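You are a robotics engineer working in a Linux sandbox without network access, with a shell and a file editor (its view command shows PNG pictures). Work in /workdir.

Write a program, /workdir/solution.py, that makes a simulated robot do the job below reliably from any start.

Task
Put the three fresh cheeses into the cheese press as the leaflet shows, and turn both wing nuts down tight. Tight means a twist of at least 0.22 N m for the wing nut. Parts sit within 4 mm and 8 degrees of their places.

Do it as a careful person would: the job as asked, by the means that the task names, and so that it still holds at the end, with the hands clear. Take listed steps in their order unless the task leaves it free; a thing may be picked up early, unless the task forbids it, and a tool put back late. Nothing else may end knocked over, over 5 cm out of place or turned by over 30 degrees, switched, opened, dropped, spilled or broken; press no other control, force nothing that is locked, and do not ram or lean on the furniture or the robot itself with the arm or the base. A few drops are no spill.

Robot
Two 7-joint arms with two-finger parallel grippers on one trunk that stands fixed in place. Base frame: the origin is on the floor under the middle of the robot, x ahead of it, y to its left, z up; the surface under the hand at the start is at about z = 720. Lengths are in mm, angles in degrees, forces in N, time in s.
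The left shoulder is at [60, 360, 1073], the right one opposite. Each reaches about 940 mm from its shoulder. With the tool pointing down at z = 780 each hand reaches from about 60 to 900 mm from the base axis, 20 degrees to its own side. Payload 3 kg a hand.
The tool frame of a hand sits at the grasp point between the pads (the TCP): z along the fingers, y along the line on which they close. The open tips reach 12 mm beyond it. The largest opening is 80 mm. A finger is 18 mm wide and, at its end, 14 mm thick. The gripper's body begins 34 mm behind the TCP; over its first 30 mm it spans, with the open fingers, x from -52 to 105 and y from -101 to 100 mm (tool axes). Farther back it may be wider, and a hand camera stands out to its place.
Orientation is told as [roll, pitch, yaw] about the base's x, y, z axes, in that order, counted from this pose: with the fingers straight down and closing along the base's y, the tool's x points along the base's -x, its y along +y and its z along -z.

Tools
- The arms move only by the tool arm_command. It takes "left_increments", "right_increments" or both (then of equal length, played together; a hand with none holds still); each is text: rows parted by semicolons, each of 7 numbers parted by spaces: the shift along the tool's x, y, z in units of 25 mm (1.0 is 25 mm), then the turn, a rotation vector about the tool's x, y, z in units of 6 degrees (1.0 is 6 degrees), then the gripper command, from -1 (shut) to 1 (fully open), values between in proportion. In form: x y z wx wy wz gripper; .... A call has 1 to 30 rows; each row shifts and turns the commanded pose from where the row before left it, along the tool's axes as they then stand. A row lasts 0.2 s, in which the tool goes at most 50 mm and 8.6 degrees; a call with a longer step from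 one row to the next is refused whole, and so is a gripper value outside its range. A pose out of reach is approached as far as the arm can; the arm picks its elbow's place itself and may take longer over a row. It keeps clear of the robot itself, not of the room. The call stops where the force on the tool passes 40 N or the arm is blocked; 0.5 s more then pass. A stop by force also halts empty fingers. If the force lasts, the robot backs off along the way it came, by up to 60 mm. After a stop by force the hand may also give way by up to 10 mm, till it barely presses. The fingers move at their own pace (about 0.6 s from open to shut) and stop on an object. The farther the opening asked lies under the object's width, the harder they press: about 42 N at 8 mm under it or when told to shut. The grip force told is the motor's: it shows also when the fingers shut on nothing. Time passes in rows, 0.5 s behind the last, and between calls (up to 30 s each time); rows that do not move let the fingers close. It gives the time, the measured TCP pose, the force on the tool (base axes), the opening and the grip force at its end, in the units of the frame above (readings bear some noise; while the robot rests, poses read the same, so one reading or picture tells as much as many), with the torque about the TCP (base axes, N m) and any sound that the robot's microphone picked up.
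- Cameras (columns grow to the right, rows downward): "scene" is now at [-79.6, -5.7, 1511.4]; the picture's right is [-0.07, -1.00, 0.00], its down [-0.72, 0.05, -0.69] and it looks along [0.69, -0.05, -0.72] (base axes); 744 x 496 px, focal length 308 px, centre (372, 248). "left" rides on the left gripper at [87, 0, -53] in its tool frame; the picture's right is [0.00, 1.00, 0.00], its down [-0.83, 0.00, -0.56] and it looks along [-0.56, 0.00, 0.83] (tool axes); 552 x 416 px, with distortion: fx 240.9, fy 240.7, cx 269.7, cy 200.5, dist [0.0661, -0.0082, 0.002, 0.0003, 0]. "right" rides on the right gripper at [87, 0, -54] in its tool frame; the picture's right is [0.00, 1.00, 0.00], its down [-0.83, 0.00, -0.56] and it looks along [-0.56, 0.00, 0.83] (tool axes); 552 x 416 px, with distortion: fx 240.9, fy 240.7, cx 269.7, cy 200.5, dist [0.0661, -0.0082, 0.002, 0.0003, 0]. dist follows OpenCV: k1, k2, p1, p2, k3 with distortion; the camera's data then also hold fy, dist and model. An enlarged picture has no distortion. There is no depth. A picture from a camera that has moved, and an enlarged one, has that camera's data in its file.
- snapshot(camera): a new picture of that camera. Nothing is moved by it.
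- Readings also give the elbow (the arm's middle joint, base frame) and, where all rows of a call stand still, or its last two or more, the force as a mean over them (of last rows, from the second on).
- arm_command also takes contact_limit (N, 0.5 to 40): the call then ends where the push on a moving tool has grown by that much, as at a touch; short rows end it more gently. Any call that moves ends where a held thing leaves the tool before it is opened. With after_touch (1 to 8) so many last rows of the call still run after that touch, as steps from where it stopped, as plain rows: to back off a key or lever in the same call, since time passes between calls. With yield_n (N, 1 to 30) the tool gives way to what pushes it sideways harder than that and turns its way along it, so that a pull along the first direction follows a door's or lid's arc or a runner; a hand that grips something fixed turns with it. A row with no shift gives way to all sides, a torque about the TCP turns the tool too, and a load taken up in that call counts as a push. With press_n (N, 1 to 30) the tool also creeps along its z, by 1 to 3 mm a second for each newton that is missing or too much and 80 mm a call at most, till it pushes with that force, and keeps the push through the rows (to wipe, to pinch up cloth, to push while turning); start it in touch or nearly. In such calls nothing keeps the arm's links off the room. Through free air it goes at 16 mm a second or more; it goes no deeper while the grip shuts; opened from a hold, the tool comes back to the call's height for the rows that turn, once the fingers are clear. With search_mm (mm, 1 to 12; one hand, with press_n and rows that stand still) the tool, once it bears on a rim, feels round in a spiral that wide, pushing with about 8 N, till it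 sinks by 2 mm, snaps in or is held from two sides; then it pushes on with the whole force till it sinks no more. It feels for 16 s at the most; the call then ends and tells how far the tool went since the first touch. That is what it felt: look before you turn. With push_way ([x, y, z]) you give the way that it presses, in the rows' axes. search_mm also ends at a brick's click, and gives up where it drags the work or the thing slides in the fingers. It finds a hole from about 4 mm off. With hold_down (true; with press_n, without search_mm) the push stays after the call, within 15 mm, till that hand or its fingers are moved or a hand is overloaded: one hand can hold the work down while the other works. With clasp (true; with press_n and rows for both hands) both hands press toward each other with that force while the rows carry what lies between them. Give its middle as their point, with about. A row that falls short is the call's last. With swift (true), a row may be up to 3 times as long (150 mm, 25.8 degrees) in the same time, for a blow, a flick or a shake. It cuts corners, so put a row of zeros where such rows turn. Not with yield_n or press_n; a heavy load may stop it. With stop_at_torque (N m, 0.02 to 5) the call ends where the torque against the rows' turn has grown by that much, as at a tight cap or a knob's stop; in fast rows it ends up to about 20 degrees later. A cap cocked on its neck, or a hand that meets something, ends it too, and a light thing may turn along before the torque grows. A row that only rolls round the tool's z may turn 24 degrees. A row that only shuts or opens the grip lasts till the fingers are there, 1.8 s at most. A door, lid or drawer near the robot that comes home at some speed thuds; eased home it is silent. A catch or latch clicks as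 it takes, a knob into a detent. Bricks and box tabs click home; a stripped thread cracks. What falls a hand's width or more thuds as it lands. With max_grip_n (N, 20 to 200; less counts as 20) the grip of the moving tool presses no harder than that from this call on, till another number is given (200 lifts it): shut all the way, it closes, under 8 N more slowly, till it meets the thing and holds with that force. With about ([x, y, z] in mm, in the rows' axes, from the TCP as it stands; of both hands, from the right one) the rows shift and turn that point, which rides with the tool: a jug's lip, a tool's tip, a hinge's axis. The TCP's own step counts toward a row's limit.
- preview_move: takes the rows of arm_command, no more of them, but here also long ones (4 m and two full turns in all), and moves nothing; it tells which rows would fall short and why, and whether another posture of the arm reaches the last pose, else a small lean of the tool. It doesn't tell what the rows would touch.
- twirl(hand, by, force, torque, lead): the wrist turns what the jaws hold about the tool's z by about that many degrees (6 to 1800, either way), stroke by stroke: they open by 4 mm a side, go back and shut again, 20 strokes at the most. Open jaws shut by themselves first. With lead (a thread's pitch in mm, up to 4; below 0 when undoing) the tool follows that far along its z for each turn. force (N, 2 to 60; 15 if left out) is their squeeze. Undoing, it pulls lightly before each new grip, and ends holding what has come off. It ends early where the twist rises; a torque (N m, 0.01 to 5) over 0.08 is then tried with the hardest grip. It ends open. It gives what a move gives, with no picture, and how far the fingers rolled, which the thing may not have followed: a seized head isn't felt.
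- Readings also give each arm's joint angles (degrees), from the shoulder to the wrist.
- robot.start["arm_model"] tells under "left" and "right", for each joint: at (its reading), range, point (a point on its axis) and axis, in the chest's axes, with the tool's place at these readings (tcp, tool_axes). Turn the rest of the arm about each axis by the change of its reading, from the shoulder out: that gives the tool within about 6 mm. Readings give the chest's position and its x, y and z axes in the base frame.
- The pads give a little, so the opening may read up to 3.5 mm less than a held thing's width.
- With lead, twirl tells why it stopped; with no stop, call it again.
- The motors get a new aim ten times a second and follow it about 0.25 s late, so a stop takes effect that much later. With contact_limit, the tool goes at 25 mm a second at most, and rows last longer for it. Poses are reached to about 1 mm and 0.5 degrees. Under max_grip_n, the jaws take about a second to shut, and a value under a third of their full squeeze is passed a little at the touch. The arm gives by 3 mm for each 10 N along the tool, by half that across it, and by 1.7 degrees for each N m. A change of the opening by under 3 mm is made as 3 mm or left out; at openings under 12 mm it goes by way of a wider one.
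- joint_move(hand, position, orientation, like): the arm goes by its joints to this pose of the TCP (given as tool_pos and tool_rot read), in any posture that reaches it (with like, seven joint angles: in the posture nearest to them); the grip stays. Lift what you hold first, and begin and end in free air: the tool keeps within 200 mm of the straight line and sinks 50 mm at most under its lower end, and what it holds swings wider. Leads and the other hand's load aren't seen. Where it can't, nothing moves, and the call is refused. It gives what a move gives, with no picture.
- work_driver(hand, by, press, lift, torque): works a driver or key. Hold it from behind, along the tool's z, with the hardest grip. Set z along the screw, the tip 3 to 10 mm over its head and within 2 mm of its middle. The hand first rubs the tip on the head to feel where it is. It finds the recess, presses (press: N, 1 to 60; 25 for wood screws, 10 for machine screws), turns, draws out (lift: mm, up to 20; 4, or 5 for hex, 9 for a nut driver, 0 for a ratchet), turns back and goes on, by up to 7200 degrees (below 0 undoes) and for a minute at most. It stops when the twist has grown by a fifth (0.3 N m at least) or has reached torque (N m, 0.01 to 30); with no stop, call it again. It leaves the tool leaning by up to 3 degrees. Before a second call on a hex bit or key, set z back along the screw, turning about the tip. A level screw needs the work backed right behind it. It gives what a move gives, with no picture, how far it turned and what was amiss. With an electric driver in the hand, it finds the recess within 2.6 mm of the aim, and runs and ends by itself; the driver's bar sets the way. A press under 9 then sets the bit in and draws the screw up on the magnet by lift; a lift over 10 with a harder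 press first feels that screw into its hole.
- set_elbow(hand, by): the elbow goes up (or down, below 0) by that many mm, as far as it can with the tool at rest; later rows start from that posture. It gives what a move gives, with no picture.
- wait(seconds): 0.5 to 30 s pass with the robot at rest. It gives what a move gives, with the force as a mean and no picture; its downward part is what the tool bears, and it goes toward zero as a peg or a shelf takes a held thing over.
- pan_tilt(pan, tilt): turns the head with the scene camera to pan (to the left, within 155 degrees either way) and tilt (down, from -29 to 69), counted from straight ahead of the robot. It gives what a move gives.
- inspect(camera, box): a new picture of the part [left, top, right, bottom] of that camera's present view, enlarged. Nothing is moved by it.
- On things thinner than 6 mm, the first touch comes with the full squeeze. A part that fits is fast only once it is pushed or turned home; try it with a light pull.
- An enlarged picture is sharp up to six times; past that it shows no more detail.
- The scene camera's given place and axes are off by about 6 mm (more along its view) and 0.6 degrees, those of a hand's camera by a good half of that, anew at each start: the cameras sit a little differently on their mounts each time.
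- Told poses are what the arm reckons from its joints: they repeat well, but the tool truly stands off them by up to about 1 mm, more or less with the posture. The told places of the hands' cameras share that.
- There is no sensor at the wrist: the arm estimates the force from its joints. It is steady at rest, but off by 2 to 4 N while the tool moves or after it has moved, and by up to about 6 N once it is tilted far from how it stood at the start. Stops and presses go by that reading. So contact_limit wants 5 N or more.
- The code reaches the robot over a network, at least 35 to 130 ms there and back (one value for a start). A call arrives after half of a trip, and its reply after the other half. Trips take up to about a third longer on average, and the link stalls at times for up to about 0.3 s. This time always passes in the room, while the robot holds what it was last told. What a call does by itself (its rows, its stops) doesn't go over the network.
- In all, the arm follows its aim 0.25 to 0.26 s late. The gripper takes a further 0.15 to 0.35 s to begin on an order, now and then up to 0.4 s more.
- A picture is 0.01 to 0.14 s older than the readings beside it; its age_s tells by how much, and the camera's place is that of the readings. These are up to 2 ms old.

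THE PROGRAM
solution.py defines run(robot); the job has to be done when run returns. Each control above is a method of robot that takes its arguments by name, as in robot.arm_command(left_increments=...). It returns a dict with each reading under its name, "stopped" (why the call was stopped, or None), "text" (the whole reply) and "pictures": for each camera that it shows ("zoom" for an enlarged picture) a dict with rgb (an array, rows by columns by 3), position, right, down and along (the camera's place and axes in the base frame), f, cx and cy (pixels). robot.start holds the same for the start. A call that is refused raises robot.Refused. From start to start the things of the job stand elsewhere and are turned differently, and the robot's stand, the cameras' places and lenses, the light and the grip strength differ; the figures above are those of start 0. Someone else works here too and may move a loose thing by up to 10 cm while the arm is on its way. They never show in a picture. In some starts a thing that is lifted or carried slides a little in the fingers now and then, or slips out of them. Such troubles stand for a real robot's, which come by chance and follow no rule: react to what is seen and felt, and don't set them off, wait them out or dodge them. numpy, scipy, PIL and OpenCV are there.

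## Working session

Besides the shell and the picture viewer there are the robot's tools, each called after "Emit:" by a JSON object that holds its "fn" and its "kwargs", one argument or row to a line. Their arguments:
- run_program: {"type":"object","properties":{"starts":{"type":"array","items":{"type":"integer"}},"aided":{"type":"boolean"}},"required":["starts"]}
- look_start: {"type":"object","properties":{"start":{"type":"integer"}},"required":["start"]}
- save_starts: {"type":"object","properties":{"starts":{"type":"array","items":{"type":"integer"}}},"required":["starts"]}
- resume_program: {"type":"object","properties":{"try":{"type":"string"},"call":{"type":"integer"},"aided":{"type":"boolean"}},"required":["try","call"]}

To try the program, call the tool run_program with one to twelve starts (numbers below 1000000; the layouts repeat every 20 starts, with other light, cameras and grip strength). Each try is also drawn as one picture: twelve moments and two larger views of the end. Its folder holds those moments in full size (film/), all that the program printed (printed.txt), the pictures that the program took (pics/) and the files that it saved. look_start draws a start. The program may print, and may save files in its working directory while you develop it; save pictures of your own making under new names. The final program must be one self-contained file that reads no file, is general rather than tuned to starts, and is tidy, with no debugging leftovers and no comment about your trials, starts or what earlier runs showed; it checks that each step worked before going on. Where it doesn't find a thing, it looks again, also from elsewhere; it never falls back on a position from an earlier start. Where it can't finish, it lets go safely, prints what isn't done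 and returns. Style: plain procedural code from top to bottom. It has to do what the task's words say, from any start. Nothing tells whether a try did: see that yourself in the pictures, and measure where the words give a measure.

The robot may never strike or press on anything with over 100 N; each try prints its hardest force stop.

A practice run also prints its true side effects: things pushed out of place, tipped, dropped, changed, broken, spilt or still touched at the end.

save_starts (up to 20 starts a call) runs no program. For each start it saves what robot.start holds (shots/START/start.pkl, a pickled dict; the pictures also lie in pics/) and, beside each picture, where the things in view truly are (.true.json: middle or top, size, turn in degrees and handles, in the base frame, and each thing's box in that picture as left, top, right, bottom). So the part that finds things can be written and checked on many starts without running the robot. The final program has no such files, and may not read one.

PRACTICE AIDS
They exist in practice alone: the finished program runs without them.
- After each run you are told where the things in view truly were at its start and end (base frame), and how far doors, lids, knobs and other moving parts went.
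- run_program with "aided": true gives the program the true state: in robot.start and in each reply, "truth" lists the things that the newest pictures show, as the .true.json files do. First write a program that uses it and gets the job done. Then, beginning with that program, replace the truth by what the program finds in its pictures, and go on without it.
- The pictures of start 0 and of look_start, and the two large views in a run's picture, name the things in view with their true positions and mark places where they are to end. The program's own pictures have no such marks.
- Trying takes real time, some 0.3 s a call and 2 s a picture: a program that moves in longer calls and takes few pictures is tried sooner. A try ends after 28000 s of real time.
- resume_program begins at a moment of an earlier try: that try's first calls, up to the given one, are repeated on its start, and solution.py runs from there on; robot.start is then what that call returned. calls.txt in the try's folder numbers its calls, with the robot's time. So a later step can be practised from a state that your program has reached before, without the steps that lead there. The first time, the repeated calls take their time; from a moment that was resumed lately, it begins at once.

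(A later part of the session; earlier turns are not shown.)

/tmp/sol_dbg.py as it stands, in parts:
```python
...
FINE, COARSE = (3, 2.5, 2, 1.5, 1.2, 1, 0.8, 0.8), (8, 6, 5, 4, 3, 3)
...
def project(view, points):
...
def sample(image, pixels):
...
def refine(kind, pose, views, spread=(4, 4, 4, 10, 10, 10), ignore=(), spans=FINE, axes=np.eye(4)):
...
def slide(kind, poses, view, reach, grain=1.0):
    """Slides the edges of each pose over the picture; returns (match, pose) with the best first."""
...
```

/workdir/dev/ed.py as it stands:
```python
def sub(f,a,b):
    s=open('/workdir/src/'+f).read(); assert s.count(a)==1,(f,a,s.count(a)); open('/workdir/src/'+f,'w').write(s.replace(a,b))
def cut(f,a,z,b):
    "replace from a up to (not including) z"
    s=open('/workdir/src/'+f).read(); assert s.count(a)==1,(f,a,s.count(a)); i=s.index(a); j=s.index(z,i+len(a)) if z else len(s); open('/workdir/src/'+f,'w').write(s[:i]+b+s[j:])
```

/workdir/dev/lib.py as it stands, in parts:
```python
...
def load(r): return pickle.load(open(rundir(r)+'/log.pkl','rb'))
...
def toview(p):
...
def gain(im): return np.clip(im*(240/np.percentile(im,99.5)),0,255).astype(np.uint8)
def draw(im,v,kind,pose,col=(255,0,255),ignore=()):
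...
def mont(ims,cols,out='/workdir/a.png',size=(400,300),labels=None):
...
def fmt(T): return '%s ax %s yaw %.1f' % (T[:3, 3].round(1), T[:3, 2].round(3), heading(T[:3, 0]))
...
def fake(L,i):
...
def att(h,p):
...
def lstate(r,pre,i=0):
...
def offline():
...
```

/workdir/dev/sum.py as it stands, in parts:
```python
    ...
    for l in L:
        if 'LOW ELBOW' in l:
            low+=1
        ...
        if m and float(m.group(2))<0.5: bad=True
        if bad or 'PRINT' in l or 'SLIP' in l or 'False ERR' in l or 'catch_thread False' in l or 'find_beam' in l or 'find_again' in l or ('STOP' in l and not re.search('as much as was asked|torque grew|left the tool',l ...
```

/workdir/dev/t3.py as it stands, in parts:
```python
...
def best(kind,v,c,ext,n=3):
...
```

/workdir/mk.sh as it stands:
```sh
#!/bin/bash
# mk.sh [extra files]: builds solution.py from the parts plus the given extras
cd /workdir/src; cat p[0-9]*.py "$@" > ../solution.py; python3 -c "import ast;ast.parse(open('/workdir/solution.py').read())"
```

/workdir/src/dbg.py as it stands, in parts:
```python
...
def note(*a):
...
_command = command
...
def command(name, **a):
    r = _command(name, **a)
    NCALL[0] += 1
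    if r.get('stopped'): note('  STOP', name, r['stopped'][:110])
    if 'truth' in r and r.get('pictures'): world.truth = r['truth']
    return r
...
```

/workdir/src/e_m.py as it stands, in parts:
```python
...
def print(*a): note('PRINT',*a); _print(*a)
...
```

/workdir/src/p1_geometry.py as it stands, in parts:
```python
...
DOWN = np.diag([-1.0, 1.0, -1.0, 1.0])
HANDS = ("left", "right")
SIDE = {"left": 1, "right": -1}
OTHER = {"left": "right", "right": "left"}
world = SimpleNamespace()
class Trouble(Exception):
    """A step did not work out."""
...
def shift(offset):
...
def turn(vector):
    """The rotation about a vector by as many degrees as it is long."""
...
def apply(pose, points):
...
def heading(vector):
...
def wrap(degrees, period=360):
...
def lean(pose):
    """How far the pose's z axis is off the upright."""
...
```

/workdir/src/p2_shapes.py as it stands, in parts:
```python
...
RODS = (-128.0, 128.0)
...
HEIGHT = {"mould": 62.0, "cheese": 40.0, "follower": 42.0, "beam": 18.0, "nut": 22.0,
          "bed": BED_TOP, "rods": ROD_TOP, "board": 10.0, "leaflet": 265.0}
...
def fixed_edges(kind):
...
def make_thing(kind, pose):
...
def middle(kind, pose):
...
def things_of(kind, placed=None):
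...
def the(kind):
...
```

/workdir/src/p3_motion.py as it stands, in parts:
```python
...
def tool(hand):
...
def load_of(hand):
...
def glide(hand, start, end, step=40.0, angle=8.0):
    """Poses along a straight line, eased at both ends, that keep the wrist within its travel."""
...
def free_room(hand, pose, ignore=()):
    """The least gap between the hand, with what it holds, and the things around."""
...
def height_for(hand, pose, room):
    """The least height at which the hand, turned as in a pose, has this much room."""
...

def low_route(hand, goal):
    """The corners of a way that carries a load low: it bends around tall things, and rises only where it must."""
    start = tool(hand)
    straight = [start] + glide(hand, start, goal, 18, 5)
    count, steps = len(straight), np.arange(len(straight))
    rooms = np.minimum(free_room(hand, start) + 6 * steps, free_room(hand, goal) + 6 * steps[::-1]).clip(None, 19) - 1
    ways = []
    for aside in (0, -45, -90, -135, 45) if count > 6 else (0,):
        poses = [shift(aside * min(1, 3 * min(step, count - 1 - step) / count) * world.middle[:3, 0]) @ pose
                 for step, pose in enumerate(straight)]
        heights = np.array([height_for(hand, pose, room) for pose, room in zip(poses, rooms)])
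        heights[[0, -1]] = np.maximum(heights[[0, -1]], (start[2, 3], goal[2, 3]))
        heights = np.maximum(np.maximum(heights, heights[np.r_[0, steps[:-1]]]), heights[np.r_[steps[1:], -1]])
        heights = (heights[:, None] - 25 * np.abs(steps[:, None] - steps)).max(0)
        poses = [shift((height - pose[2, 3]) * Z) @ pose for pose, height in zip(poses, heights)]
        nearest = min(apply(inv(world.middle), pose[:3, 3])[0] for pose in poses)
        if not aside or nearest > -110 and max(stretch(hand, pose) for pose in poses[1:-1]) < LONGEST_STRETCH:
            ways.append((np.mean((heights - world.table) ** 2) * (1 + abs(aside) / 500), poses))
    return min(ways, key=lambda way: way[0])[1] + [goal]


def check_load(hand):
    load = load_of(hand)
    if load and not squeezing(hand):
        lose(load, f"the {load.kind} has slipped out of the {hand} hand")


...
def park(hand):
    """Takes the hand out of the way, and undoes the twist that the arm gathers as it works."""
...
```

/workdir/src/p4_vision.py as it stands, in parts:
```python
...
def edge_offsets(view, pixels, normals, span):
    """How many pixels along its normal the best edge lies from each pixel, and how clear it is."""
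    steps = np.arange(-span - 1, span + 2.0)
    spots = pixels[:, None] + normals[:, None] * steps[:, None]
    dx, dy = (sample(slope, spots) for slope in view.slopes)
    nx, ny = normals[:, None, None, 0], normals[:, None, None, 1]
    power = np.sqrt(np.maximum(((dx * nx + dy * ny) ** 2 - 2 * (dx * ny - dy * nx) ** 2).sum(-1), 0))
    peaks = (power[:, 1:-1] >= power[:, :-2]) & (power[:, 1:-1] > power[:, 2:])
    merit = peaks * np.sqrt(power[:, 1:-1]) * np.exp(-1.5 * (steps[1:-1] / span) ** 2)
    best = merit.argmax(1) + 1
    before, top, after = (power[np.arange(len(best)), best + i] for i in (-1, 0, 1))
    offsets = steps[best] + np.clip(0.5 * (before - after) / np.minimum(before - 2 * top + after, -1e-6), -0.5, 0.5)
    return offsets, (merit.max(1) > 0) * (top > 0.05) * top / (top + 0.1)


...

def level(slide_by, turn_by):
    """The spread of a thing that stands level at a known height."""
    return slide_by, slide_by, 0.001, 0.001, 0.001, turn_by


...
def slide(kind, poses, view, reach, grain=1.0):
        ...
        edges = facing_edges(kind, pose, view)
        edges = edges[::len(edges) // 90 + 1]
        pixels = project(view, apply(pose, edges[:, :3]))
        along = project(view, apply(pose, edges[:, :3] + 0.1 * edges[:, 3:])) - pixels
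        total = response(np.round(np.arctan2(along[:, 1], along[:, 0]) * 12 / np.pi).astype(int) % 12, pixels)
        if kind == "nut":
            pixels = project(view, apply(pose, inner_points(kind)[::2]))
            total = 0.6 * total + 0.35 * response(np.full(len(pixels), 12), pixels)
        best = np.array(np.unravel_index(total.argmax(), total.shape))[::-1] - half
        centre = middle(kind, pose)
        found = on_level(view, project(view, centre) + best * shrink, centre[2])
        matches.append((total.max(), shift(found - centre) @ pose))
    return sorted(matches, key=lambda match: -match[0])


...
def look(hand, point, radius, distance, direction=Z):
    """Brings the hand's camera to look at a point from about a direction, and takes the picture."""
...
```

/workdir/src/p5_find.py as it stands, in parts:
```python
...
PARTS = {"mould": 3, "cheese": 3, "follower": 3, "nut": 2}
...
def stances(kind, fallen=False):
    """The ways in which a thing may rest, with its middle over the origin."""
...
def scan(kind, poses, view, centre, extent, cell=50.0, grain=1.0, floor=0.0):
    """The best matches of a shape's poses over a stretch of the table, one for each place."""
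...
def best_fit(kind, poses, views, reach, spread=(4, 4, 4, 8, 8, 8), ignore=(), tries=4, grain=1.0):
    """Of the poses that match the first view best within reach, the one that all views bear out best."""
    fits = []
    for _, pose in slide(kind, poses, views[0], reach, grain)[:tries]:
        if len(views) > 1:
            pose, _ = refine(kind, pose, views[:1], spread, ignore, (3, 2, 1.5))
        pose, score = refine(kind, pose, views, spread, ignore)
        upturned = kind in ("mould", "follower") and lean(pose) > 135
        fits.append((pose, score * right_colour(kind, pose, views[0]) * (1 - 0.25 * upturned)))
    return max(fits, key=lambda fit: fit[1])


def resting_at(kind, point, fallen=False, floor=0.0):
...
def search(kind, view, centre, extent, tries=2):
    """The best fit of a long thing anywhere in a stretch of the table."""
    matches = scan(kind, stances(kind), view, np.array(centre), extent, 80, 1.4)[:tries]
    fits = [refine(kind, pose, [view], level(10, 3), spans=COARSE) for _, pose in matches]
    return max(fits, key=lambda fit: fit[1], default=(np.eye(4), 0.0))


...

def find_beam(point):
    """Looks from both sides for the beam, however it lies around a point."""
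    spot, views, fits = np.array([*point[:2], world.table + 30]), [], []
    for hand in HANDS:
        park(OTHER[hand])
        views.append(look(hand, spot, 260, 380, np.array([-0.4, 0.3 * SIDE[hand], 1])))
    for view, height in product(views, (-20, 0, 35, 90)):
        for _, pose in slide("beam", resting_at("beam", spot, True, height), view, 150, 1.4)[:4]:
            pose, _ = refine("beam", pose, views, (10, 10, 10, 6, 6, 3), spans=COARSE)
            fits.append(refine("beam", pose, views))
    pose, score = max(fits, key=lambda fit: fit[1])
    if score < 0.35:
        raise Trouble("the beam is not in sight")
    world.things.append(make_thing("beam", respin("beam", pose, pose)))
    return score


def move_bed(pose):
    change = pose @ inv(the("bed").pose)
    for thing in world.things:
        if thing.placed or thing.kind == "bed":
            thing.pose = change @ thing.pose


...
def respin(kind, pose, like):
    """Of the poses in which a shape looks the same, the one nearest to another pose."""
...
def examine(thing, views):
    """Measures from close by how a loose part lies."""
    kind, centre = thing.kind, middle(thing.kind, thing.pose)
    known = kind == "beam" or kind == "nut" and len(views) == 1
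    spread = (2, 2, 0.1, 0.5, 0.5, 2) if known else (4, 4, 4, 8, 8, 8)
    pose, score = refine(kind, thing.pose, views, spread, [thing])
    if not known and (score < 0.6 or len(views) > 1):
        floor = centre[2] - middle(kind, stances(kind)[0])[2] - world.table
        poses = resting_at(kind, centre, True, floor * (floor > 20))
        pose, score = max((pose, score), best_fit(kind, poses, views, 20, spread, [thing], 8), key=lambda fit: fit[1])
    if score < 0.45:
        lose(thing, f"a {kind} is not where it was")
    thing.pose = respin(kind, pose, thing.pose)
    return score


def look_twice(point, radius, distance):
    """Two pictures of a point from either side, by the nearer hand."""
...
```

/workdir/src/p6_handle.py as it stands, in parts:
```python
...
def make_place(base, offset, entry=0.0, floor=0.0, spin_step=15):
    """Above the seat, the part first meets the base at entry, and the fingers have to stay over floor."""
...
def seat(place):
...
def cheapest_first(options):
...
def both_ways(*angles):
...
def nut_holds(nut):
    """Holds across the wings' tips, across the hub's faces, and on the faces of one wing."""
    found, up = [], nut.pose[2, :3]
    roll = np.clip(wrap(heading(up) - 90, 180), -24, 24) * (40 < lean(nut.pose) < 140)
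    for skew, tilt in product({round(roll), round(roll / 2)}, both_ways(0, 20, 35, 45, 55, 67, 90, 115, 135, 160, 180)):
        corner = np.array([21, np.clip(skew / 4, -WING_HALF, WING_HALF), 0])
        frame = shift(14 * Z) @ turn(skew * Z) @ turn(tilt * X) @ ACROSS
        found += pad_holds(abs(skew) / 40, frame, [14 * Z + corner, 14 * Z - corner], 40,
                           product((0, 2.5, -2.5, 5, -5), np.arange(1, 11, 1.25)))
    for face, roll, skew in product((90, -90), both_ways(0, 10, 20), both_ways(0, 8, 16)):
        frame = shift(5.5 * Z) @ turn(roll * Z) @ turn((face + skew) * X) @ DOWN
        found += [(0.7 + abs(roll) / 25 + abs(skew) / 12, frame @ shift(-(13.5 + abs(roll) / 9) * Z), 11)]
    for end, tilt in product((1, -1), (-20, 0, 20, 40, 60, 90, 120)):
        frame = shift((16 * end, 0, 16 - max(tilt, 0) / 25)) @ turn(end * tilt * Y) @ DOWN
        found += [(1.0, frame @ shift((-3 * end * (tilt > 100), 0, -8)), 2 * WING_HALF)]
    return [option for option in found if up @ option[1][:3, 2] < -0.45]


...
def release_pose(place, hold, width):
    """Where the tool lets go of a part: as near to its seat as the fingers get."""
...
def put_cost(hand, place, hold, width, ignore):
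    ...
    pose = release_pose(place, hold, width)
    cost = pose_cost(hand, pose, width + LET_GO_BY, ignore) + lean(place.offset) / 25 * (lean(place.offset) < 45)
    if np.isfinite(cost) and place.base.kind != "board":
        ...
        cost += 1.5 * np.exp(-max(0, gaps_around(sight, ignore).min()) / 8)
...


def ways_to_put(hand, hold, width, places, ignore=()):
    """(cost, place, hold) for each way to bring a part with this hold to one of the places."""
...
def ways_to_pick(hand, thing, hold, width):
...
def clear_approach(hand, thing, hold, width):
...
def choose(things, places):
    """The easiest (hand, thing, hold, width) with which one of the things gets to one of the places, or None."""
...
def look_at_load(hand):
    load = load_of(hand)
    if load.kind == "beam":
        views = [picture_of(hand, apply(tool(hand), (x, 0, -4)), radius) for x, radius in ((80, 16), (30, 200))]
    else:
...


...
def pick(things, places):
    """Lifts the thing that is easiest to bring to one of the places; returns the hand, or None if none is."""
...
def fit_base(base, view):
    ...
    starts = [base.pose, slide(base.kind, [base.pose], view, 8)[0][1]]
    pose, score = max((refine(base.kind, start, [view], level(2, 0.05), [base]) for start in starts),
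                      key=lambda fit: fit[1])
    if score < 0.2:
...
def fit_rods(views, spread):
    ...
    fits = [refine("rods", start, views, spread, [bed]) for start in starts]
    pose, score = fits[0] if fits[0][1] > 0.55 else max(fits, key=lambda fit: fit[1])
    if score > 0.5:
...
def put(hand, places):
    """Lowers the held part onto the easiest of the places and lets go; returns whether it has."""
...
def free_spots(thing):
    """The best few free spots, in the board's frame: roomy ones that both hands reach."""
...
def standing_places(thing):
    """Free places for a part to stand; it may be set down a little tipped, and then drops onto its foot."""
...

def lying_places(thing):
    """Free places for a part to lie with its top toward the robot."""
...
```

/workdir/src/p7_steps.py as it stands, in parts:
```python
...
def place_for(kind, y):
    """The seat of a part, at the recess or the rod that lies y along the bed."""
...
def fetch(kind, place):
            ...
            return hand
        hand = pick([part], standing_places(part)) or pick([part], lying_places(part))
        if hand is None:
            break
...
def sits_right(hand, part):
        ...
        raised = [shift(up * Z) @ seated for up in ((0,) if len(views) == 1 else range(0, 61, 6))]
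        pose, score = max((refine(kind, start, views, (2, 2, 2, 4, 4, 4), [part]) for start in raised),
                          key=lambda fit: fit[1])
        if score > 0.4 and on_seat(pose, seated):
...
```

```bash
cd /workdir/dev; export OMP_NUM_THREADS=1; cat > ed1.py <<'E'
from ed import *
cut('p3_motion.py','def low_route(hand, goal):','def check_load','''def skim(hand, corners):
    """Poses through some corners, each as low as the things on the way allow."""
    poses = corners[:1] + [pose for leg in zip(corners, corners[1:]) for pose in glide(hand, *leg, 18, 5)]
    steps = np.arange(len(poses))
    rooms = np.minimum(free_room(hand, poses[0]) + 4 * steps, free_room(hand, poses[-1]) + 4 * steps[::-1])
    heights = np.array([height_for(hand, pose, min(room - 1, 14)) for pose, room in zip(poses, rooms)])
    heights[[0, -1]] = np.maximum(heights[[0, -1]], (poses[0][2, 3], poses[-1][2, 3]))
    heights = (heights[:, None] - 25 * np.abs(steps[:, None] - steps).clip(1) + 25).max(0)
    return [shift((height - pose[2, 3]) * Z) @ pose for pose, height in zip(poses, heights)]


def low_route(hand, goal):
    """The corners of a way that carries a load low, straight on or by a lane in front of the press."""
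    start = tool(hand)
    ways = [skim(hand, [start, goal])]
    for lane in (-50, -90) if norm((goal - start)[:2, 3]) > 60 else ():
        first, last = (shift(min(0, lane - apply(inv(world.middle), pose[:3, 3])[0]) * world.middle[:3, 0]) @ pose
                       for pose in (start, goal))
        ways += [skim(hand, [start, last, goal]), skim(hand, [start, first, last, goal])]
    return min(ways, key=lambda way: sum((pose[2, 3] - world.table - 20) ** 2 for pose in way)) + [goal]


''')
E
python3 ed1.py; python3 u12.py '034*start55' '034*start50'
```

```text
beam right 0.4s rows 12 room 24 8 min 8 foot [46, 58, 83, 89, 90, 89, 89, 86, 70, 45, 8] x [-73, -108, -143, -161]
mould left 1.1s rows 33 room 29 10 min 10 foot [39, 60, 85, 91, 91, 91, 91, 91, 91, 91, 91, 91, 84, 59, 37, 40, 40, 40, 28, 28, 28, 40, 40, 40, 37, 60, 60, 60, 60, 60, 60, 56, 55] x [-60, -59, -57, -56, -55, -54, -52, -51, -50, -8, 43]
mould left 1.1s rows 34 room 29 11 min 11 foot [29, 29, 26, 28, 28, 28, 28, 28, 28, 47, 72, 80, 81, 85, 88, 91, 91, 91, 91, 91, 91, 86, 61, 37, 37, 44, 60, 60, 60, 60, 60, 60, 59, 53] x [-87, -83, -79, -74, -69, -65, -60, -55, -51, -25, 25, 50]
mould left 0.8s rows 26 room 23 14 min 14 foot [40, 40, 30, 55, 55, 55, 53, 40, 40, 40, 40, 37, 37, 33, 28, 28, 28, 35, 60, 60, 60, 68, 68, 68, 59, 56] x [-18, -31, -46, -62, -77, -90, -47, 5, 48]
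cheese right 1.1s rows 31 room 25 7 min 7 foot [34, 34, 28, 52, 68, 68, 68, 71, 71, 71, 71, 71, 66, 41, 30, 34, 41, 43, 43, 43, 43, 44, 63, 88, 113, 116, 116, 116, 116, 112, 105] x [-103, -97, -89, -82, -74, -67, -59, -51, -25, 25, 51]
cheese right 1.2s rows 32 room 26 10 min 10 foot [38, 38, 30, 34, 34, 34, 30, 30, 30, 33, 39, 39, 40, 40, 40, 37, 39, 41, 41, 41, 39, 43, 43, 62, 87, 112, 116, 116, 116, 116, 111, 108] x [-83, -79, -75, -70, -66, -61, -57, -52, -42, 7, 47]
cheese left 1.4s rows 46 room 24 9 min 9 foot [25, 25, 19, 19, 23, 23, 24, 25, 26, 27, 27, 28, 27, 28, 28, 28, 28, 33, 36, 38, 37, 38, 38, 38, 36, 33, 28, 28, 28, 28, 29, 29, 29, 30, 31, 32, 36, 61, 86, 111, 116, 116, 116, 116, 111, 107] x [-165, -160, -153, -146, -140, -133, -127, -120, -113, -107, -100, -93, -81, -28, 24, 51]
follower left 1.5s rows 45 room 29 11 min 11 foot [39, 39, 28, 28, 28, 28, 28, 28, 28, 28, 28, 28, 28, 28, 28, 28, 28, 28, 28, 28, 28, 38, 38, 39, 39, 39, 39, 37, 28, 28, 28, 39, 39, 40, 39, 39, 63, 88, 113, 116, 116, 116, 116, 116, 109] x [90, 45, -9, -63, -90, -90, -90, -90, -90, -90, -90, -90, -63, -10, 44]
follower left 1.4s rows 43 room 28 11 min 11 foot [38, 38, 28, 28, 28, 28, 28, 28, 28, 28, 28, 28, 28, 28, 28, 28, 28, 28, 28, 28, 28, 28, 28, 32, 36, 39, 39, 39, 39, 39, 39, 40, 39, 42, 63, 88, 113, 116, 116, 116, 116, 116, 109] x [48, 5, -47, -90, -90, -90, -90, -90, -90, -90, -90, -81, -28, 25, 51]
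beam right 0.2s rows 9 room 24 8 min 8 foot [45, 45, 40, 40, 40, 37, 21, 11, 8] x [-72, -110, -156]
mould left 0.5s rows 20 room 29 12 min 12 foot [39, 39, 28, 38, 63, 69, 70, 70, 70, 69, 70, 70, 70, 66, 61, 61, 44, 32, 28, 22] x [-60, -66, -73, -80, -87, -81, -36]
mould right 1.0s rows 28 room 13 13 min 13 foot [39, 39, 60, 60, 60, 60, 60, 60, 60, 60, 60, 56, 53, 33, 28, 28, 36, 40, 40, 40, 58, 60, 60, 60, 60, 60, 60, 55] x [-36, -44, -53, -63, -72, -82, -90, -45, 8, 35]
mould left 1.0s rows 23 room 28 10 min 10 foot [38, 38, 28, 28, 28, 30, 55, 60, 60, 60, 60, 60, 79, 83, 85, 87, 101, 116, 116, 116, 104, 85, 53] x [3, -15, -36, -58, -79, -81, -30, 13]
mould left 1.1s rows 30 room 27 13 min 13 foot [27, 27, 46, 71, 96, 96, 96, 90, 77, 52, 29, 51, 51, 51, 32, 53, 59, 60, 60, 60, 60, 60, 60, 56, 55, 53, 48, 28, 28, 28, 23] x [140, 97, 45, -7, -50, -50, -50, -51, -51, -51, -51]
mould right 0.7s rows 22 room 23 11 min 11 foot [39, 39, 28, 28, 28, 28, 28, 28, 28, 28, 28, 28, 28, 52, 56, 60, 60, 60, 60, 60, 59, 53] x [-73, -77, -82, -86, -90, -49, 0, 24]
cheese right 1.0s rows 30 room 26 9 min 9 foot [38, 38, 30, 30, 30, 30, 30, 30, 30, 30, 30, 30, 30, 30, 40, 43, 43, 43, 42, 43, 44, 65, 90, 115, 116, 116, 116, 116, 114, 107] x [-89, -89, -89, -90, -90, -90, -90, -66, -18, 30]
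cheese right 1.4s rows 40 room 26 8 min 8 foot [38, 38, 30, 30, 30, 30, 30, 30, 30, 30, 30, 30, 30, 30, 30, 30, 30, 40, 40, 40, 40, 40, 40, 32, 32, 32, 32, 41, 42, 42, 42, 62, 87, 112, 116, 116, 116, 116, 113, 106] x [-10, -50, -90, -90, -90, -90, -90, -90, -90, -90, -90, -65, -15, 11]
cheese right 1.1s rows 32 room 26 9 min 9 foot [36, 36, 30, 30, 30, 30, 30, 30, 30, 30, 30, 30, 39, 39, 39, 37, 38, 46, 46, 46, 46, 45, 45, 62, 87, 111, 116, 116, 116, 116, 114, 107] x [-3, -47, -90, -90, -90, -90, -90, -90, -65, -16, 26]
follower right 1.0s rows 30 room 20 12 min 12 foot [29, 33, 36, 36, 36, 35, 36, 36, 35, 35, 39, 40, 40, 44, 47, 48, 49, 49, 49, 51, 66, 91, 116, 116, 116, 114, 114, 113, 110] x [-137, -130, -122, -114, -105, -97, -90, -50, -3, 37]
follower left 0.8s rows 23 room 27 12 min 12 foot [37, 37, 28, 28, 28, 28, 28, 28, 28, 28, 40, 64, 89, 97, 97, 102, 114, 116, 118, 118, 118, 116, 110] x [-84, -85, -86, -88, -89, -81, -29, 14]
follower left 1.3s rows 47 room 28 13 min 13 foot [28, 28, 28, 28, 28, 28, 28, 28, 28, 28, 28, 28, 28, 28, 28, 28, 28, 28, 28, 28, 28, 28, 28, 28, 24, 25, 25, 25, 26, 26, 36, 40, 40, 40, 40, 40, 38, 37, 62, 87, 112, 113, 116, 116, 116, 116, 111] x [131, 88, 37, -14, -65, -90, -90, -90, -90, -90, -90, -90, -90, -65, -15, 27]
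beam right 0.7s rows 13 room 24 19 min 16 foot [24, 25, 35, 60, 67, 88, 88, 88, 88, 105, 116, 136, 136, 136] x [-162, -127, -84, -42, -7]
nut right 0.6s rows 33 room 19 12 min 12 foot [27, 28, 28, 28, 28, 28, 28, 28, 28, 28, 28, 28, 28, 29, 29, 29, 28, 28, 28, 28, 26, 25, 25, 22, 18, 18, 14, 14, 14, 14, 14, 12] x [-71, -78, -86, -94, -102, -110, -118, -126, -135, -143, -149]
nut right 1.5s rows 41 room 25 9 min 9 foot [25, 25, 18, 18, 22, 23, 25, 25, 25, 25, 25, 25, 25, 25, 25, 26, 28, 28, 32, 35, 38, 40, 40, 40, 55, 80, 83, 87, 87, 87, 89, 97, 103, 103, 121, 146, 160, 170, 170, 170, 163] x [-153, -148, -141, -135, -128, -122, -115, -109, -102, -95, -90, -48, 3, 45]
nut right 0.9s rows 31 room 13 7 min 7 foot [32, 32, 28, 28, 28, 28, 28, 28, 28, 28, 28, 28, 28, 28, 28, 28, 28, 38, 38, 38, 38, 34, 32, 27, 25, 22, 18, 14, 14, 10, 7] x [96, 53, 3, -48, -90, -100, -111, -123, -135, -146, -148]
nut left 0.3s rows 19 room 24 8 min 8 foot [25, 25, 14, 14, 14, 14, 14, 14, 14, 14, 14, 14, 14, 14, 14, 14, 14, 11, 8] x [-151, -151, -151, -151, -151, -151, -151]
nut right 0.2s rows 13 room 23 6 min 6 foot [23, 23, 14, 14, 14, 14, 14, 14, 14, 14, 13, 9, 6] x [-165, -164, -163, -161, -161]
nut left 1.4s rows 43 room 24 8 min 8 foot [25, 25, 18, 22, 22, 23, 24, 25, 25, 25, 23, 23, 27, 28, 28, 32, 34, 35, 35, 37, 37, 37, 37, 37, 37, 56, 81, 106, 109, 111, 111, 111, 123, 125, 125, 125, 134, 159, 169, 169, 169, 169, 162] x [-151, -146, -141, -135, -130, -124, -119, -113, -107, -102, -96, -91, -66, -18, 6]
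```

```bash
cd /workdir/dev; export OMP_NUM_THREADS=1; cat > u13.py <<'E'
exec(open('/workdir/dev/lib.py').read())
import time
L=load('034*start44')
lstate('034*start44','recover',2)
print([ (t.kind,t.placed) for t in world.things], world.lost_at)
idx=[i for i,p in enumerate(L) if p['radius']==260]; print(idx)
tr=[t for t in L[idx[0]]['truth'] if 'beam' in t['name']]; print(tr)
views=[toview(L[i]) for i in idx[:2]]
true=shift(np.array(tr[0]['centre'])-9*Z)@turn((tr[0]['turn']+90)*Z) if 'turn' in tr[0] else None
print(fmt(true))
p,s=refine('beam',true,views); print(fmt(p),s)
ims=[]
for v in views:
    im=gain(v.rgb); draw(im,v,'beam',p); ims.append(im)
    spot=np.array([*world.lost_at[:2],world.table+30])
    for h in (-20,0):
        ms=slide('beam',resting_at('beam',spot,True,h),v,150,1.4)
        print([(round(float(m),2),q[:3,3].round().tolist(),round(heading(q[:3,0]))) for m,q in ms[:5]])
    print('true match',slide('beam',[true],v,5,1.4)[0][0])
mont([gain(v.rgb) for v in views]+ims,2,size=(552,416))
E
python3 u13.py
```

```text
[('bed', False), ('board', False), ('leaflet', False), ('mould', True), ('mould', True), ('cheese', True), ('cheese', True), ('cheese', True), ('follower', True), ('follower', True), ('follower', True), ('nut', False), ('nut', False), ('mould', True)] [ 608.47 -191.41  779.11]
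[108, 109, 111, 112, 117, 118, 119, 120, 121, 122, 127, 128, 129, 130, 131, 132, 137, 138]
[{'name': 'press beam', 'centre': [606.0, -197.0, 729.0], 'size': [296.0, 32.0, 18.0], 'yaw': -84.0, 'tilt': 0, 'foot_top_z': [720.0, 738.0]}]Traceback (most recent call last):
  File "/workdir/dev/u13.py", line 10, in <module>
    print(fmt(true))
          ~~~^^^^^^
  File "<string>", line 21, in fmt
TypeError: 'NoneType' object is not subscriptable
```

View /workdir/a.png

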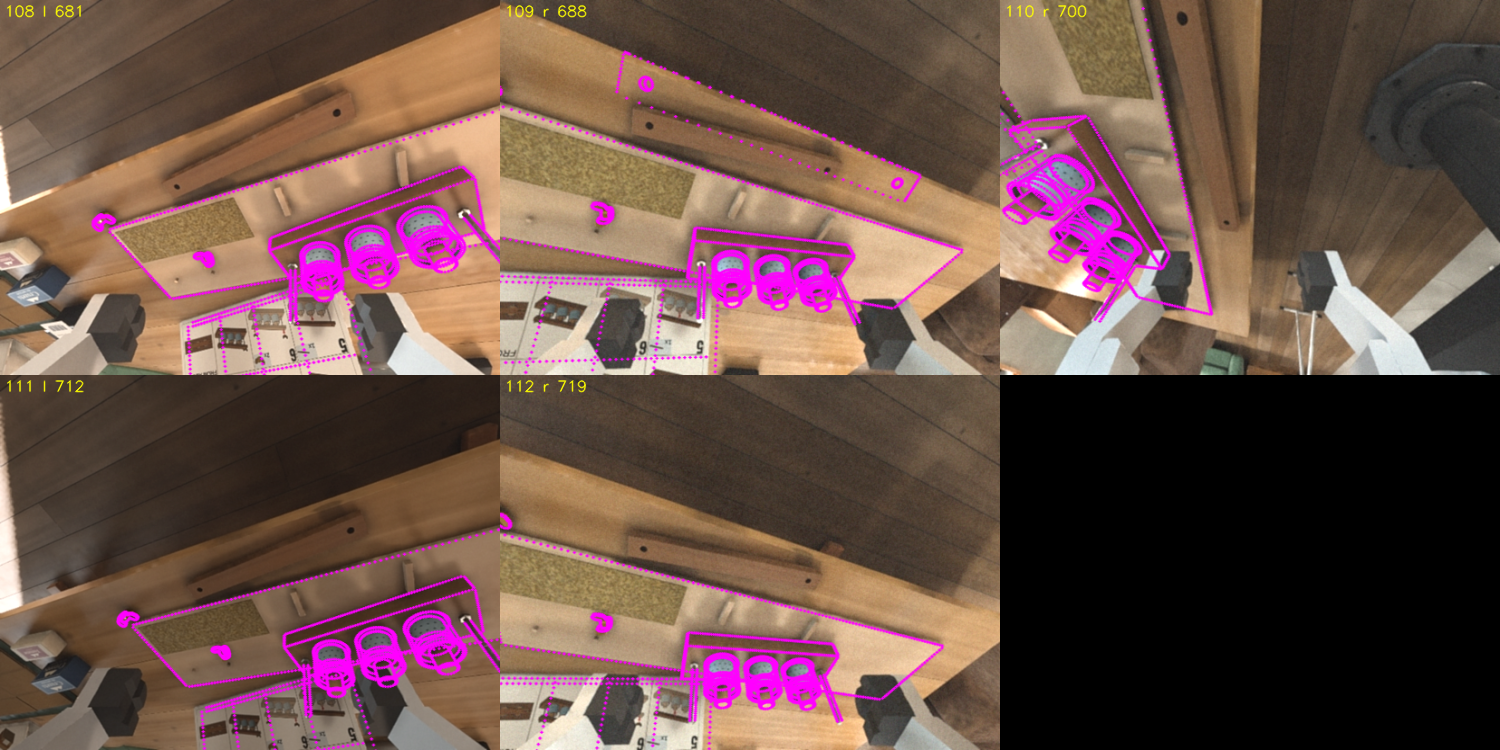

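```bash
cd /workdir/dev; export OMP_NUM_THREADS=1; sed -i "s/tr\[0\]\['turn'\]+90)\*Z) if 'turn' in tr\[0\] else None/tr[0]['yaw']+90)*Z)/" u13.py; python3 u13.py
```

```text
[('bed', False), ('board', False), ('leaflet', False), ('mould', True), ('mould', True), ('cheese', True), ('cheese', True), ('cheese', True), ('follower', True), ('follower', True), ('follower', True), ('nut', False), ('nut', False), ('mould', True)] [ 608.47 -191.41  779.11]
[108, 109, 111, 112, 117, 118, 119, 120, 121, 122, 127, 128, 129, 130, 131, 132, 137, 138]
[{'name': 'press beam', 'centre': [606.0, -197.0, 729.0], 'size': [296.0, 32.0, 18.0], 'yaw': -84.0, 'tilt': 0, 'foot_top_z': [720.0, 738.0]}]
[ 606. -197.  720.] ax [0. 0. 1.] yaw 6.0
[ 607.1 -196.5  719.4] ax [-0.05 -0.01  1.  ] yaw 5.7 0.3165934053225569
[(0.33, [604.0, -195.0, 722.0], 6), (0.25, [604.0, -195.0, 722.0], 4), (0.22, [608.0, -196.0, 722.0], 7), (0.21, [609.0, -193.0, 722.0], 3), (0.2, [839.0, -521.0, 722.0], 57)]
[(0.24, [597.0, -196.0, 742.0], 6), (0.21, [600.0, -196.0, 742.0], 7), (0.2, [595.0, -195.0, 742.0], 4), (0.2, [735.0, -131.0, 742.0], 57), (0.2, [720.0, -151.0, 742.0], 50)]
true match 0.31660044
[(0.32, [607.0, -198.0, 722.0], 6), (0.27, [605.0, -198.0, 722.0], 4), (0.24, [601.0, -202.0, 722.0], 7), (0.23, [771.0, -243.0, 722.0], -50), (0.21, [595.0, -204.0, 722.0], 10)]
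[(0.26, [598.0, -200.0, 742.0], 4), (0.23, [596.0, -199.0, 742.0], 6), (0.22, [585.0, -203.0, 742.0], 10), (0.22, [588.0, -202.0, 742.0], 9), (0.22, [771.0, -255.0, 742.0], -54)]
true match 0.325575
```

```bash
cd /workdir/dev; export OMP_NUM_THREADS=1; cat > u13.py <<'E'
exec(open('/workdir/dev/lib.py').read())
import time
L=load('034*start44')
lstate('034*start44','recover',2)
idx=[i for i,p in enumerate(L) if p['radius']==260]
true=shift((606,-197,720))@turn(6*Z)
for a,b in zip(idx[::2],idx[1::2]):
    t0=time.time()
    views=[toview(L[a]),toview(L[b])]; spot=L[a]['point']; found=[]
    for view, height in product(views, (-20, 0, 35, 90)):
        for _, pose in slide("beam", resting_at("beam", spot, True, height), view, 150, 1.4)[:3]:
            pose, s = refine("beam", pose, views, (10, 10, 10, 6, 6, 3), spans=COARSE)
            found.append((-sum(slide("beam",[pose],o,3,1.4)[0][0] for o in views),pose,s))
    found=cheapest_first(found)
    good=[f for f in found if norm((f[1]-true)[:3,3])<8]; bad=[f for f in found if norm((f[1]-true)[:3,3])>=8]
    print(a,'%.0fs'%(time.time()-t0),'good',[(round(float(-f[0]),2),round(f[2],2)) for f in good[:2]],fmt(good[0][1]),'bad',[(round(float(-f[0]),2),round(f[2],2)) for f in bad[:3]],max(f[2] for f in bad))
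E
python3 u13.py; grep -h "examine beam" /workdir/runs/03[0-4]*/notes.txt | awk '{print $5}' | tr '\n' ' '
```

```text
108 5s good [(0.74, np.float64(0.61)), (0.65, np.float64(0.68))] [ 611.1 -196.5  726.1] ax [-0.36  0.02  0.93] yaw 5.7 bad [(0.63, np.float64(0.55)), (0.57, np.float64(0.56)), (0.57, np.float64(0.55))] 0.6053014127183642
0.61 0.55 0.69 0.77 0.65 0.71 0.71 0.70 0.57 0.64 0.73 0.72 0.68 0.72 0.65 0.71 0.77 0.74 0.64 0.71 0.74 0.81 Traceback (most recent call last):
  File "/workdir/dev/u13.py", line 16, in <module>
    print(a,'%.0fs'%(time.time()-t0),'good',[(round(float(-f[0]),2),round(f[2],2)) for f in good[:2]],fmt(good[0][1]),'bad',[(round(float(-f[0]),2),round(f[2],2)) for f in bad[:3]],max(f[2] for f in bad))
                                                                                                          ~~~~^^^
IndexError: list index out of range
```

```bash
cd /workdir/dev; export OMP_NUM_THREADS=1; cat > u13.py <<'E'
exec(open('/workdir/dev/lib.py').read())
import time
L=load('034*start44')
lstate('034*start44','recover',2)
idx=[i for i,p in enumerate(L) if p['radius']==260]
true=shift((606,-197,720))@turn(6*Z)
def holes(pose,view):
    pts=np.array([[(0,y,18),(10,y,18),(-10,y,18),(0,y-11,18),(0,y+11,18)] for y in RODS])
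    g=sample(view.light,project(view,apply(pose,pts))).sum(-1)
    return np.mean(1-g[:,0]/np.median(g[:,1:],axis=1))
for a,b in list(zip(idx[::2],idx[1::2]))[:4]:
    t0=time.time()
    views=[toview(L[a]),toview(L[b])]; spot=L[a]['point']; found=[]
    for view, floor in product(views, (-16, 30)):
        for _, pose in scan("beam", stances("beam")+stances("beam",True)[::2], view, spot, (100,100), 70, 1.4, floor)[:5]:
            pose, s = refine("beam", pose, views, (10, 10, 10, 3, 0.1, 3), spans=COARSE, axes=pose)
            found.append((-sum(slide("beam",[pose],o,3,1.4)[0][0] for o in views),pose,s,np.mean([holes(pose,v) for v in views])))
    found=cheapest_first(found)
    good=[f for f in found if norm((f[1]-true)[:3,3])<8]; bad=[f for f in found if norm((f[1]-true)[:3,3])>=8]
    F=lambda l:[np.round([-f[0],f[2],f[3]],2).tolist() for f in l]
    print(a,spot.round(),'%.0fs'%(time.time()-t0),'good',F(good[:2]),good and fmt(good[0][1]),'bad',F(bad[:3]),[fmt(b[1]) for b in bad[:1]])
E
python3 u13.py
```

```text
108 [ 608. -191.  750.] 4s good [[0.65, 0.68, 0.37], [0.65, 0.68, 0.37]] [ 606.4 -196.6  718.7] ax [-0.  0.  1.] yaw 5.6 bad [[0.49, 0.49, 0.18], [0.47, 0.44, 0.11], [0.39, 0.33, 0.02]] ['[ 589.8 -195.6  760.7] ax [ 0.01 -0.08  1.  ] yaw 6.8']
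111 [ 542. -196.  750.] 4s good [[0.65, 0.63, 0.3], [0.6, 0.61, 0.3]] [ 603.1 -196.7  724.8] ax [-0.    0.06  1.  ] yaw 3.7 bad [[0.38, 0.38, 0.1], [0.37, 0.34, 0.01], [0.36, 0.45, 0.1]] ['[ 585.4 -222.4  759. ] ax [0.   0.03 1.  ] yaw 4.1']
117 [ 542. -196.  750.] 4s good [[0.6, 0.65, 0.29], [0.57, 0.63, 0.29]] [ 602.9 -196.7  725.1] ax [-0.    0.06  1.  ] yaw 3.6 bad [[0.48, 0.45, 0.17], [0.46, 0.38, 0.09], [0.38, 0.39, 0.1]] ['[ 582.3 -195.6  761.5] ax [ 0.02 -0.09  1.  ] yaw 7.9']
119 [ 542. -196.  750.] 4s good [[0.61, 0.63, 0.28], [0.59, 0.59, 0.29]] [ 602.9 -196.9  724.9] ax [-0.    0.05  1.  ] yaw 3.9 bad [[0.48, 0.44, 0.18], [0.39, 0.37, 0.09], [0.37, 0.38, 0.09]] ['[ 584.8 -196.   757. ] ax [ 0.01 -0.05  1.  ] yaw 6.7']
```

```bash
cd /workdir/dev; export OMP_NUM_THREADS=1; cat > ed1.py <<'E'
from ed import *
cut('p5_find.py','def find_beam(point):','def move_bed','''def find_beam(point):
    """Looks from both sides for the beam, however it lies around a point, and then closely at its ends."""
    spot, views = np.array([*point[:2], world.table + 30]), []
    for hand in HANDS:
        park(OTHER[hand])
        views.append(look(hand, spot, 260, 380, np.array([-0.4, 0.3 * SIDE[hand], 1])))
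    poses = stances("beam") + stances("beam", True)[::2]
    rough, _ = best(refine("beam", pose, views, (10, 10, 10, 3, 0.1, 3), spans=COARSE, axes=pose)
                    for view, floor in product(views, (-16, 30, 95))
                    for _, pose in scan("beam", poses, view, spot, (100, 100), 70, 1.4, floor)[:5])
    views = [view for y in RODS for view in look_twice(apply(rough, (0, 0.85 * y, 9)), 65, 210)]
    pose, score = best(refine("beam", shift(up * Z) @ rough @ turn(tip * X), views, (4, 4, 4, 3, 4, 2), axes=rough)
                       for up, tip in product((0, -6, 6), (0, 3, -3)))
    if score < 0.4:
        raise Trouble("the beam is not in sight")
    world.things.append(make_thing("beam", respin("beam", pose, pose)))
    return score


''')
sub('p4_vision.py','''def level(slide_by, turn_by):''','''def best(fits):
    """Of several (pose, score), the one with the highest score."""
    return max(fits, key=lambda fit: fit[1], default=(np.eye(4), 0.0))


def level(slide_by, turn_by):''')
sub('p4_vision.py','pose, score = max(fits, key=lambda fit: fit[1])','pose, score = best(fits)')
sub('p4_vision.py','''    best = merit.argmax(1) + 1
    before, top, after = (power[np.arange(len(best)), best + i] for i in (-1, 0, 1))
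    offsets = steps[best] +''','''    peak = merit.argmax(1) + 1
    before, top, after = (power[np.arange(len(peak)), peak + i] for i in (-1, 0, 1))
    offsets = steps[peak] +''')
sub('p4_vision.py','''        best = np.array(np.unravel_index(total.argmax(), total.shape))[::-1] - half
''','''        peak = np.array(np.unravel_index(total.argmax(), total.shape))[::-1] - half
''')
sub('p4_vision.py','+ best * shrink','+ peak * shrink')
sub('p5_find.py','''(1 - 0.25 * upturned)))
    return max(fits, key=lambda fit: fit[1])''','''(1 - 0.25 * upturned)))
    return best(fits)''')
sub('p5_find.py','''    fits = [refine(kind, pose, [view], level(10, 3), spans=COARSE) for _, pose in matches]
    return max(fits, key=lambda fit: fit[1], default=(np.eye(4), 0.0))''','''    return best(refine(kind, pose, [view], level(10, 3), spans=COARSE) for _, pose in matches)''')
sub('p5_find.py','pose, score = max((pose, score), best_fit(kind, poses, views, 20, spread, [thing], 8), key=lambda fit: fit[1])','pose, score = best([(pose, score), best_fit(kind, poses, views, 20, spread, [thing], 8)])')
sub('p6_handle.py','''    pose, score = max((refine(base.kind, start, [view], level(2, 0.05), [base]) for start in starts),
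                      key=lambda fit: fit[1])''','''    pose, score = best(refine(base.kind, start, [view], level(2, 0.05), [base]) for start in starts)''')
sub('p6_handle.py','else max(fits, key=lambda fit: fit[1])','else best(fits)')
sub('p7_steps.py','''        pose, score = max((refine(kind, start, views, (2, 2, 2, 4, 4, 4), [part]) for start in raised),
                          key=lambda fit: fit[1])''','''        pose, score = best(refine(kind, start, views, (2, 2, 2, 4, 4, 4), [part]) for start in raised)''')
E
python3 ed1.py
cat > u14.py <<'E'
exec(open('/workdir/dev/lib.py').read())
import time
offline()
L=load('034*start42')
for k in (1,5,8):
    lstate('034*start42','recover',k); fake(L,len(L)-1)
    for n in things_of('nut',False):
        print(k,fmt(n.pose),apply(inv(world.middle),n.pose[:3,3]).round())
        if lean(n.pose)>150:
            for dr,hold,w in nut_holds(n):
                for h in HANDS:
                    o=ways_to_pick(h,n,hold,w)
                    if o: print('   ',h,round(dr,1),hold[:3,3].round(1),round(180-lean(hold)),w,round(o[0][0],1),clear_approach(h,n,o[0][1],w))
E
python3 u14.py | head -80
```

```text
1 [ 818.9 -404.4  735.4] ax [0.29 0.96 0.01] yaw 163.0 [  91. -333.   15.]
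5 [ 588.4 -180.2  742.4] ax [ 0.02  0.04 -1.  ] yaw -14.2 [-133. -102.   22.]
5 [ 809.8 -474.2  743.4] ax [-0.83  0.21 -0.52] yaw -103.3 [  80. -403.   23.]
8 [ 588.6 -179.5  743. ] ax [ 0.01  0.   -1.  ] yaw -14.3 [-133. -102.   23.]
```

```bash
cd /workdir/dev; export OMP_NUM_THREADS=1; cat > ed1.py <<'E'
from ed import *
cut('p6_handle.py','def lying_places(thing):',None,'''def lying_places(thing, tips=(90, 120)):
    """Free places for a part to lie, tipped over toward the robot."""
    places, kind = [], thing.kind
    for spot, yaw, tip in product(free_spots(thing)[:2], (-120, -90, -60), tips if kind in PARTS else ()):
        tipped = turn(yaw * Z) @ turn(tip * X) @ shift(-HEIGHT[kind] / 3 * Z)
        lying = shift((0.5 - apply(tipped, fixed_edges(kind)[:, :3])[:, 2].min()) * Z) @ tipped
        places.append(make_place(the("board"), spot @ lying, 0, 2 - lying[2, 3], 180 if kind == "nut" else 15))
    return places


def places_aside(thing):
    """The places to set a part down in, from the best way for it to rest to the worst."""
    yield standing_places(thing)
    yield lying_places(thing)
    yield lying_places(thing, (180,))
''')
sub('p6_handle.py','+ lean(place.offset) / 25 * (lean(place.offset) < 45)','+ abs(wrap(lean(place.offset), 90)) / 25')
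sub('p6_handle.py','''    """Holds across the wings' tips, across the hub's faces, and on the faces of one wing."""
    found, up = [], nut.pose[2, :3]
''','''    """Holds across the hub from its foot, across the wings' tips, on the hub's faces, and on one wing."""
    found = [(2.0, turn(tilt * Y) @ shift(4 * Z) @ DOWN, 18) for tilt in both_ways(160, 180)]
    up = nut.pose[2, :3]
''')
sub('p7_steps.py','''    load = load_of(hand)
    if not (put(hand, standing_places(load)) or put(hand, lying_places(load))):
''','''    if not any(put(hand, places) for places in places_aside(load_of(hand))):
''')
sub('p7_steps.py','''        hand = pick([part], standing_places(part)) or pick([part], lying_places(part))
''','''        hand = next(filter(None, (pick([part], places) for places in places_aside(part))), None)
''')
E
python3 ed1.py
cat > u14.py <<'E'
exec(open('/workdir/dev/lib.py').read())
import time
offline()
L=load('034*start42')
lstate('034*start42','recover',8); fake(L,len(L)-1)
n=things_of('nut',False)[0]; place=place_for('nut',128.)
for it in range(6):
    print('nut',fmt(n.pose),round(lean(n.pose)))
    c=choose([n],[place])
    if c: print('final',c[0]); break
    for places in places_aside(n):
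        c=choose([n],places)
        if c: break
    h,_,hold,w=c
    cost,pl,hd=ways_to_put(h,hold,w,places,[n])[0]
    print('  ',h,hold[:3,3].round(),round(180-lean(hold)),w,'->',round(lean(pl.offset)),att(h,n.pose@hold),att(h,release_pose(pl,hd,w)),'drop',(release_pose(pl,hd,w)-seat(pl)@hd)[2,3].round(1))
    n.pose=seat(pl)@hd@inv(hold)
    if lean(n.pose)<30: n.pose=shift((*n.pose[:2,3],seat(pl)[2,3]-3*(lean(n.pose)>5)))@turn(heading(n.pose[:3,0])*Z)
E
python3 u14.py | head -80
```

```text
nut [ 588.6 -179.5  743. ] ax [ 0.01  0.   -1.  ] yaw -14.3 179
   right [-0.  0. -4.] 180 18 -> 180 sw 0,-1 roll -78 sw 0,-0 roll 8 drop 0.0
nut [565.4  41.6 742.5] ax [ 0.  0. -1.] yaw 91.7 180
   left [ 0. -0.  6.] 160 40 -> 120 sw 1,-20 roll 79 sw -21,34 roll 107 drop 4.3
nut [570.2  65.  733.8] ax [-0.74 -0.46 -0.5 ] yaw 121.7 120
   right [-0. -9. 13.] 115 40 -> 90 sw 3,-4 roll -53 sw -13,21 roll -52 drop 0.0
nut [571.7  45.5 729.5] ax [-0.85 -0.53 -0.  ] yaw 121.7 90
   right [ 0. -7. 17.] 67 40 -> 24 sw 12,-20 roll -52 sw 1,-43 roll 94 drop 0.0
nut [563.6 101.6 720.9] ax [0. 0. 1.] yaw -88.3 0
final left
```

```bash
cd /workdir; python3 - <<'E'
s=open('src/dbg.py').read()
s=s.replace('''    if 'truth' in r and r.get('pictures')''','''    if name=='joint_move': note('  joint_move',a['hand'],np.round(q0[a['hand']]),'->',np.round(r[a['hand']+'_joint angles']),r[a['hand']+'_tool_pos'],'%.1fs'%(r['t']-t0))
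    if name=='arm_command':
        for h in HANDS:
            q=r[h+'_joint angles']
            if h+'_increments' in a and (abs(q[0])>90 or abs(q[2])>70): note('  POSTURE',h,np.round(q),r[h+'_tool_pos'])
        if 'out of reach' in r['text']: note('  SHORT',[l for l in r['text'].split('\\n') if 'out of reach' in l][0][:200])
    if 'truth' in r and r.get('pictures')''')
s=s.replace('''    r = _command(name, **a)
''','''    q0={h:world.reading.get(h+'_joint angles') for h in HANDS}; t0=world.reading.get('t',0)
    r = _command(name, **a)
''')
open('src/dbg.py','w').write(s)
s=open('dev/sum.py').read()
s=s.replace("if 'LOW ELBOW' in l:","if 'LOW ELBOW' in l or 'POSTURE' in l:").replace("if bad or","if bad or 'SHORT' in l or 'find_on' in l or")
open('dev/sum.py','w').write(s)
E
./mk.sh dbg.py e_m.py
```

```text
(no output)
```

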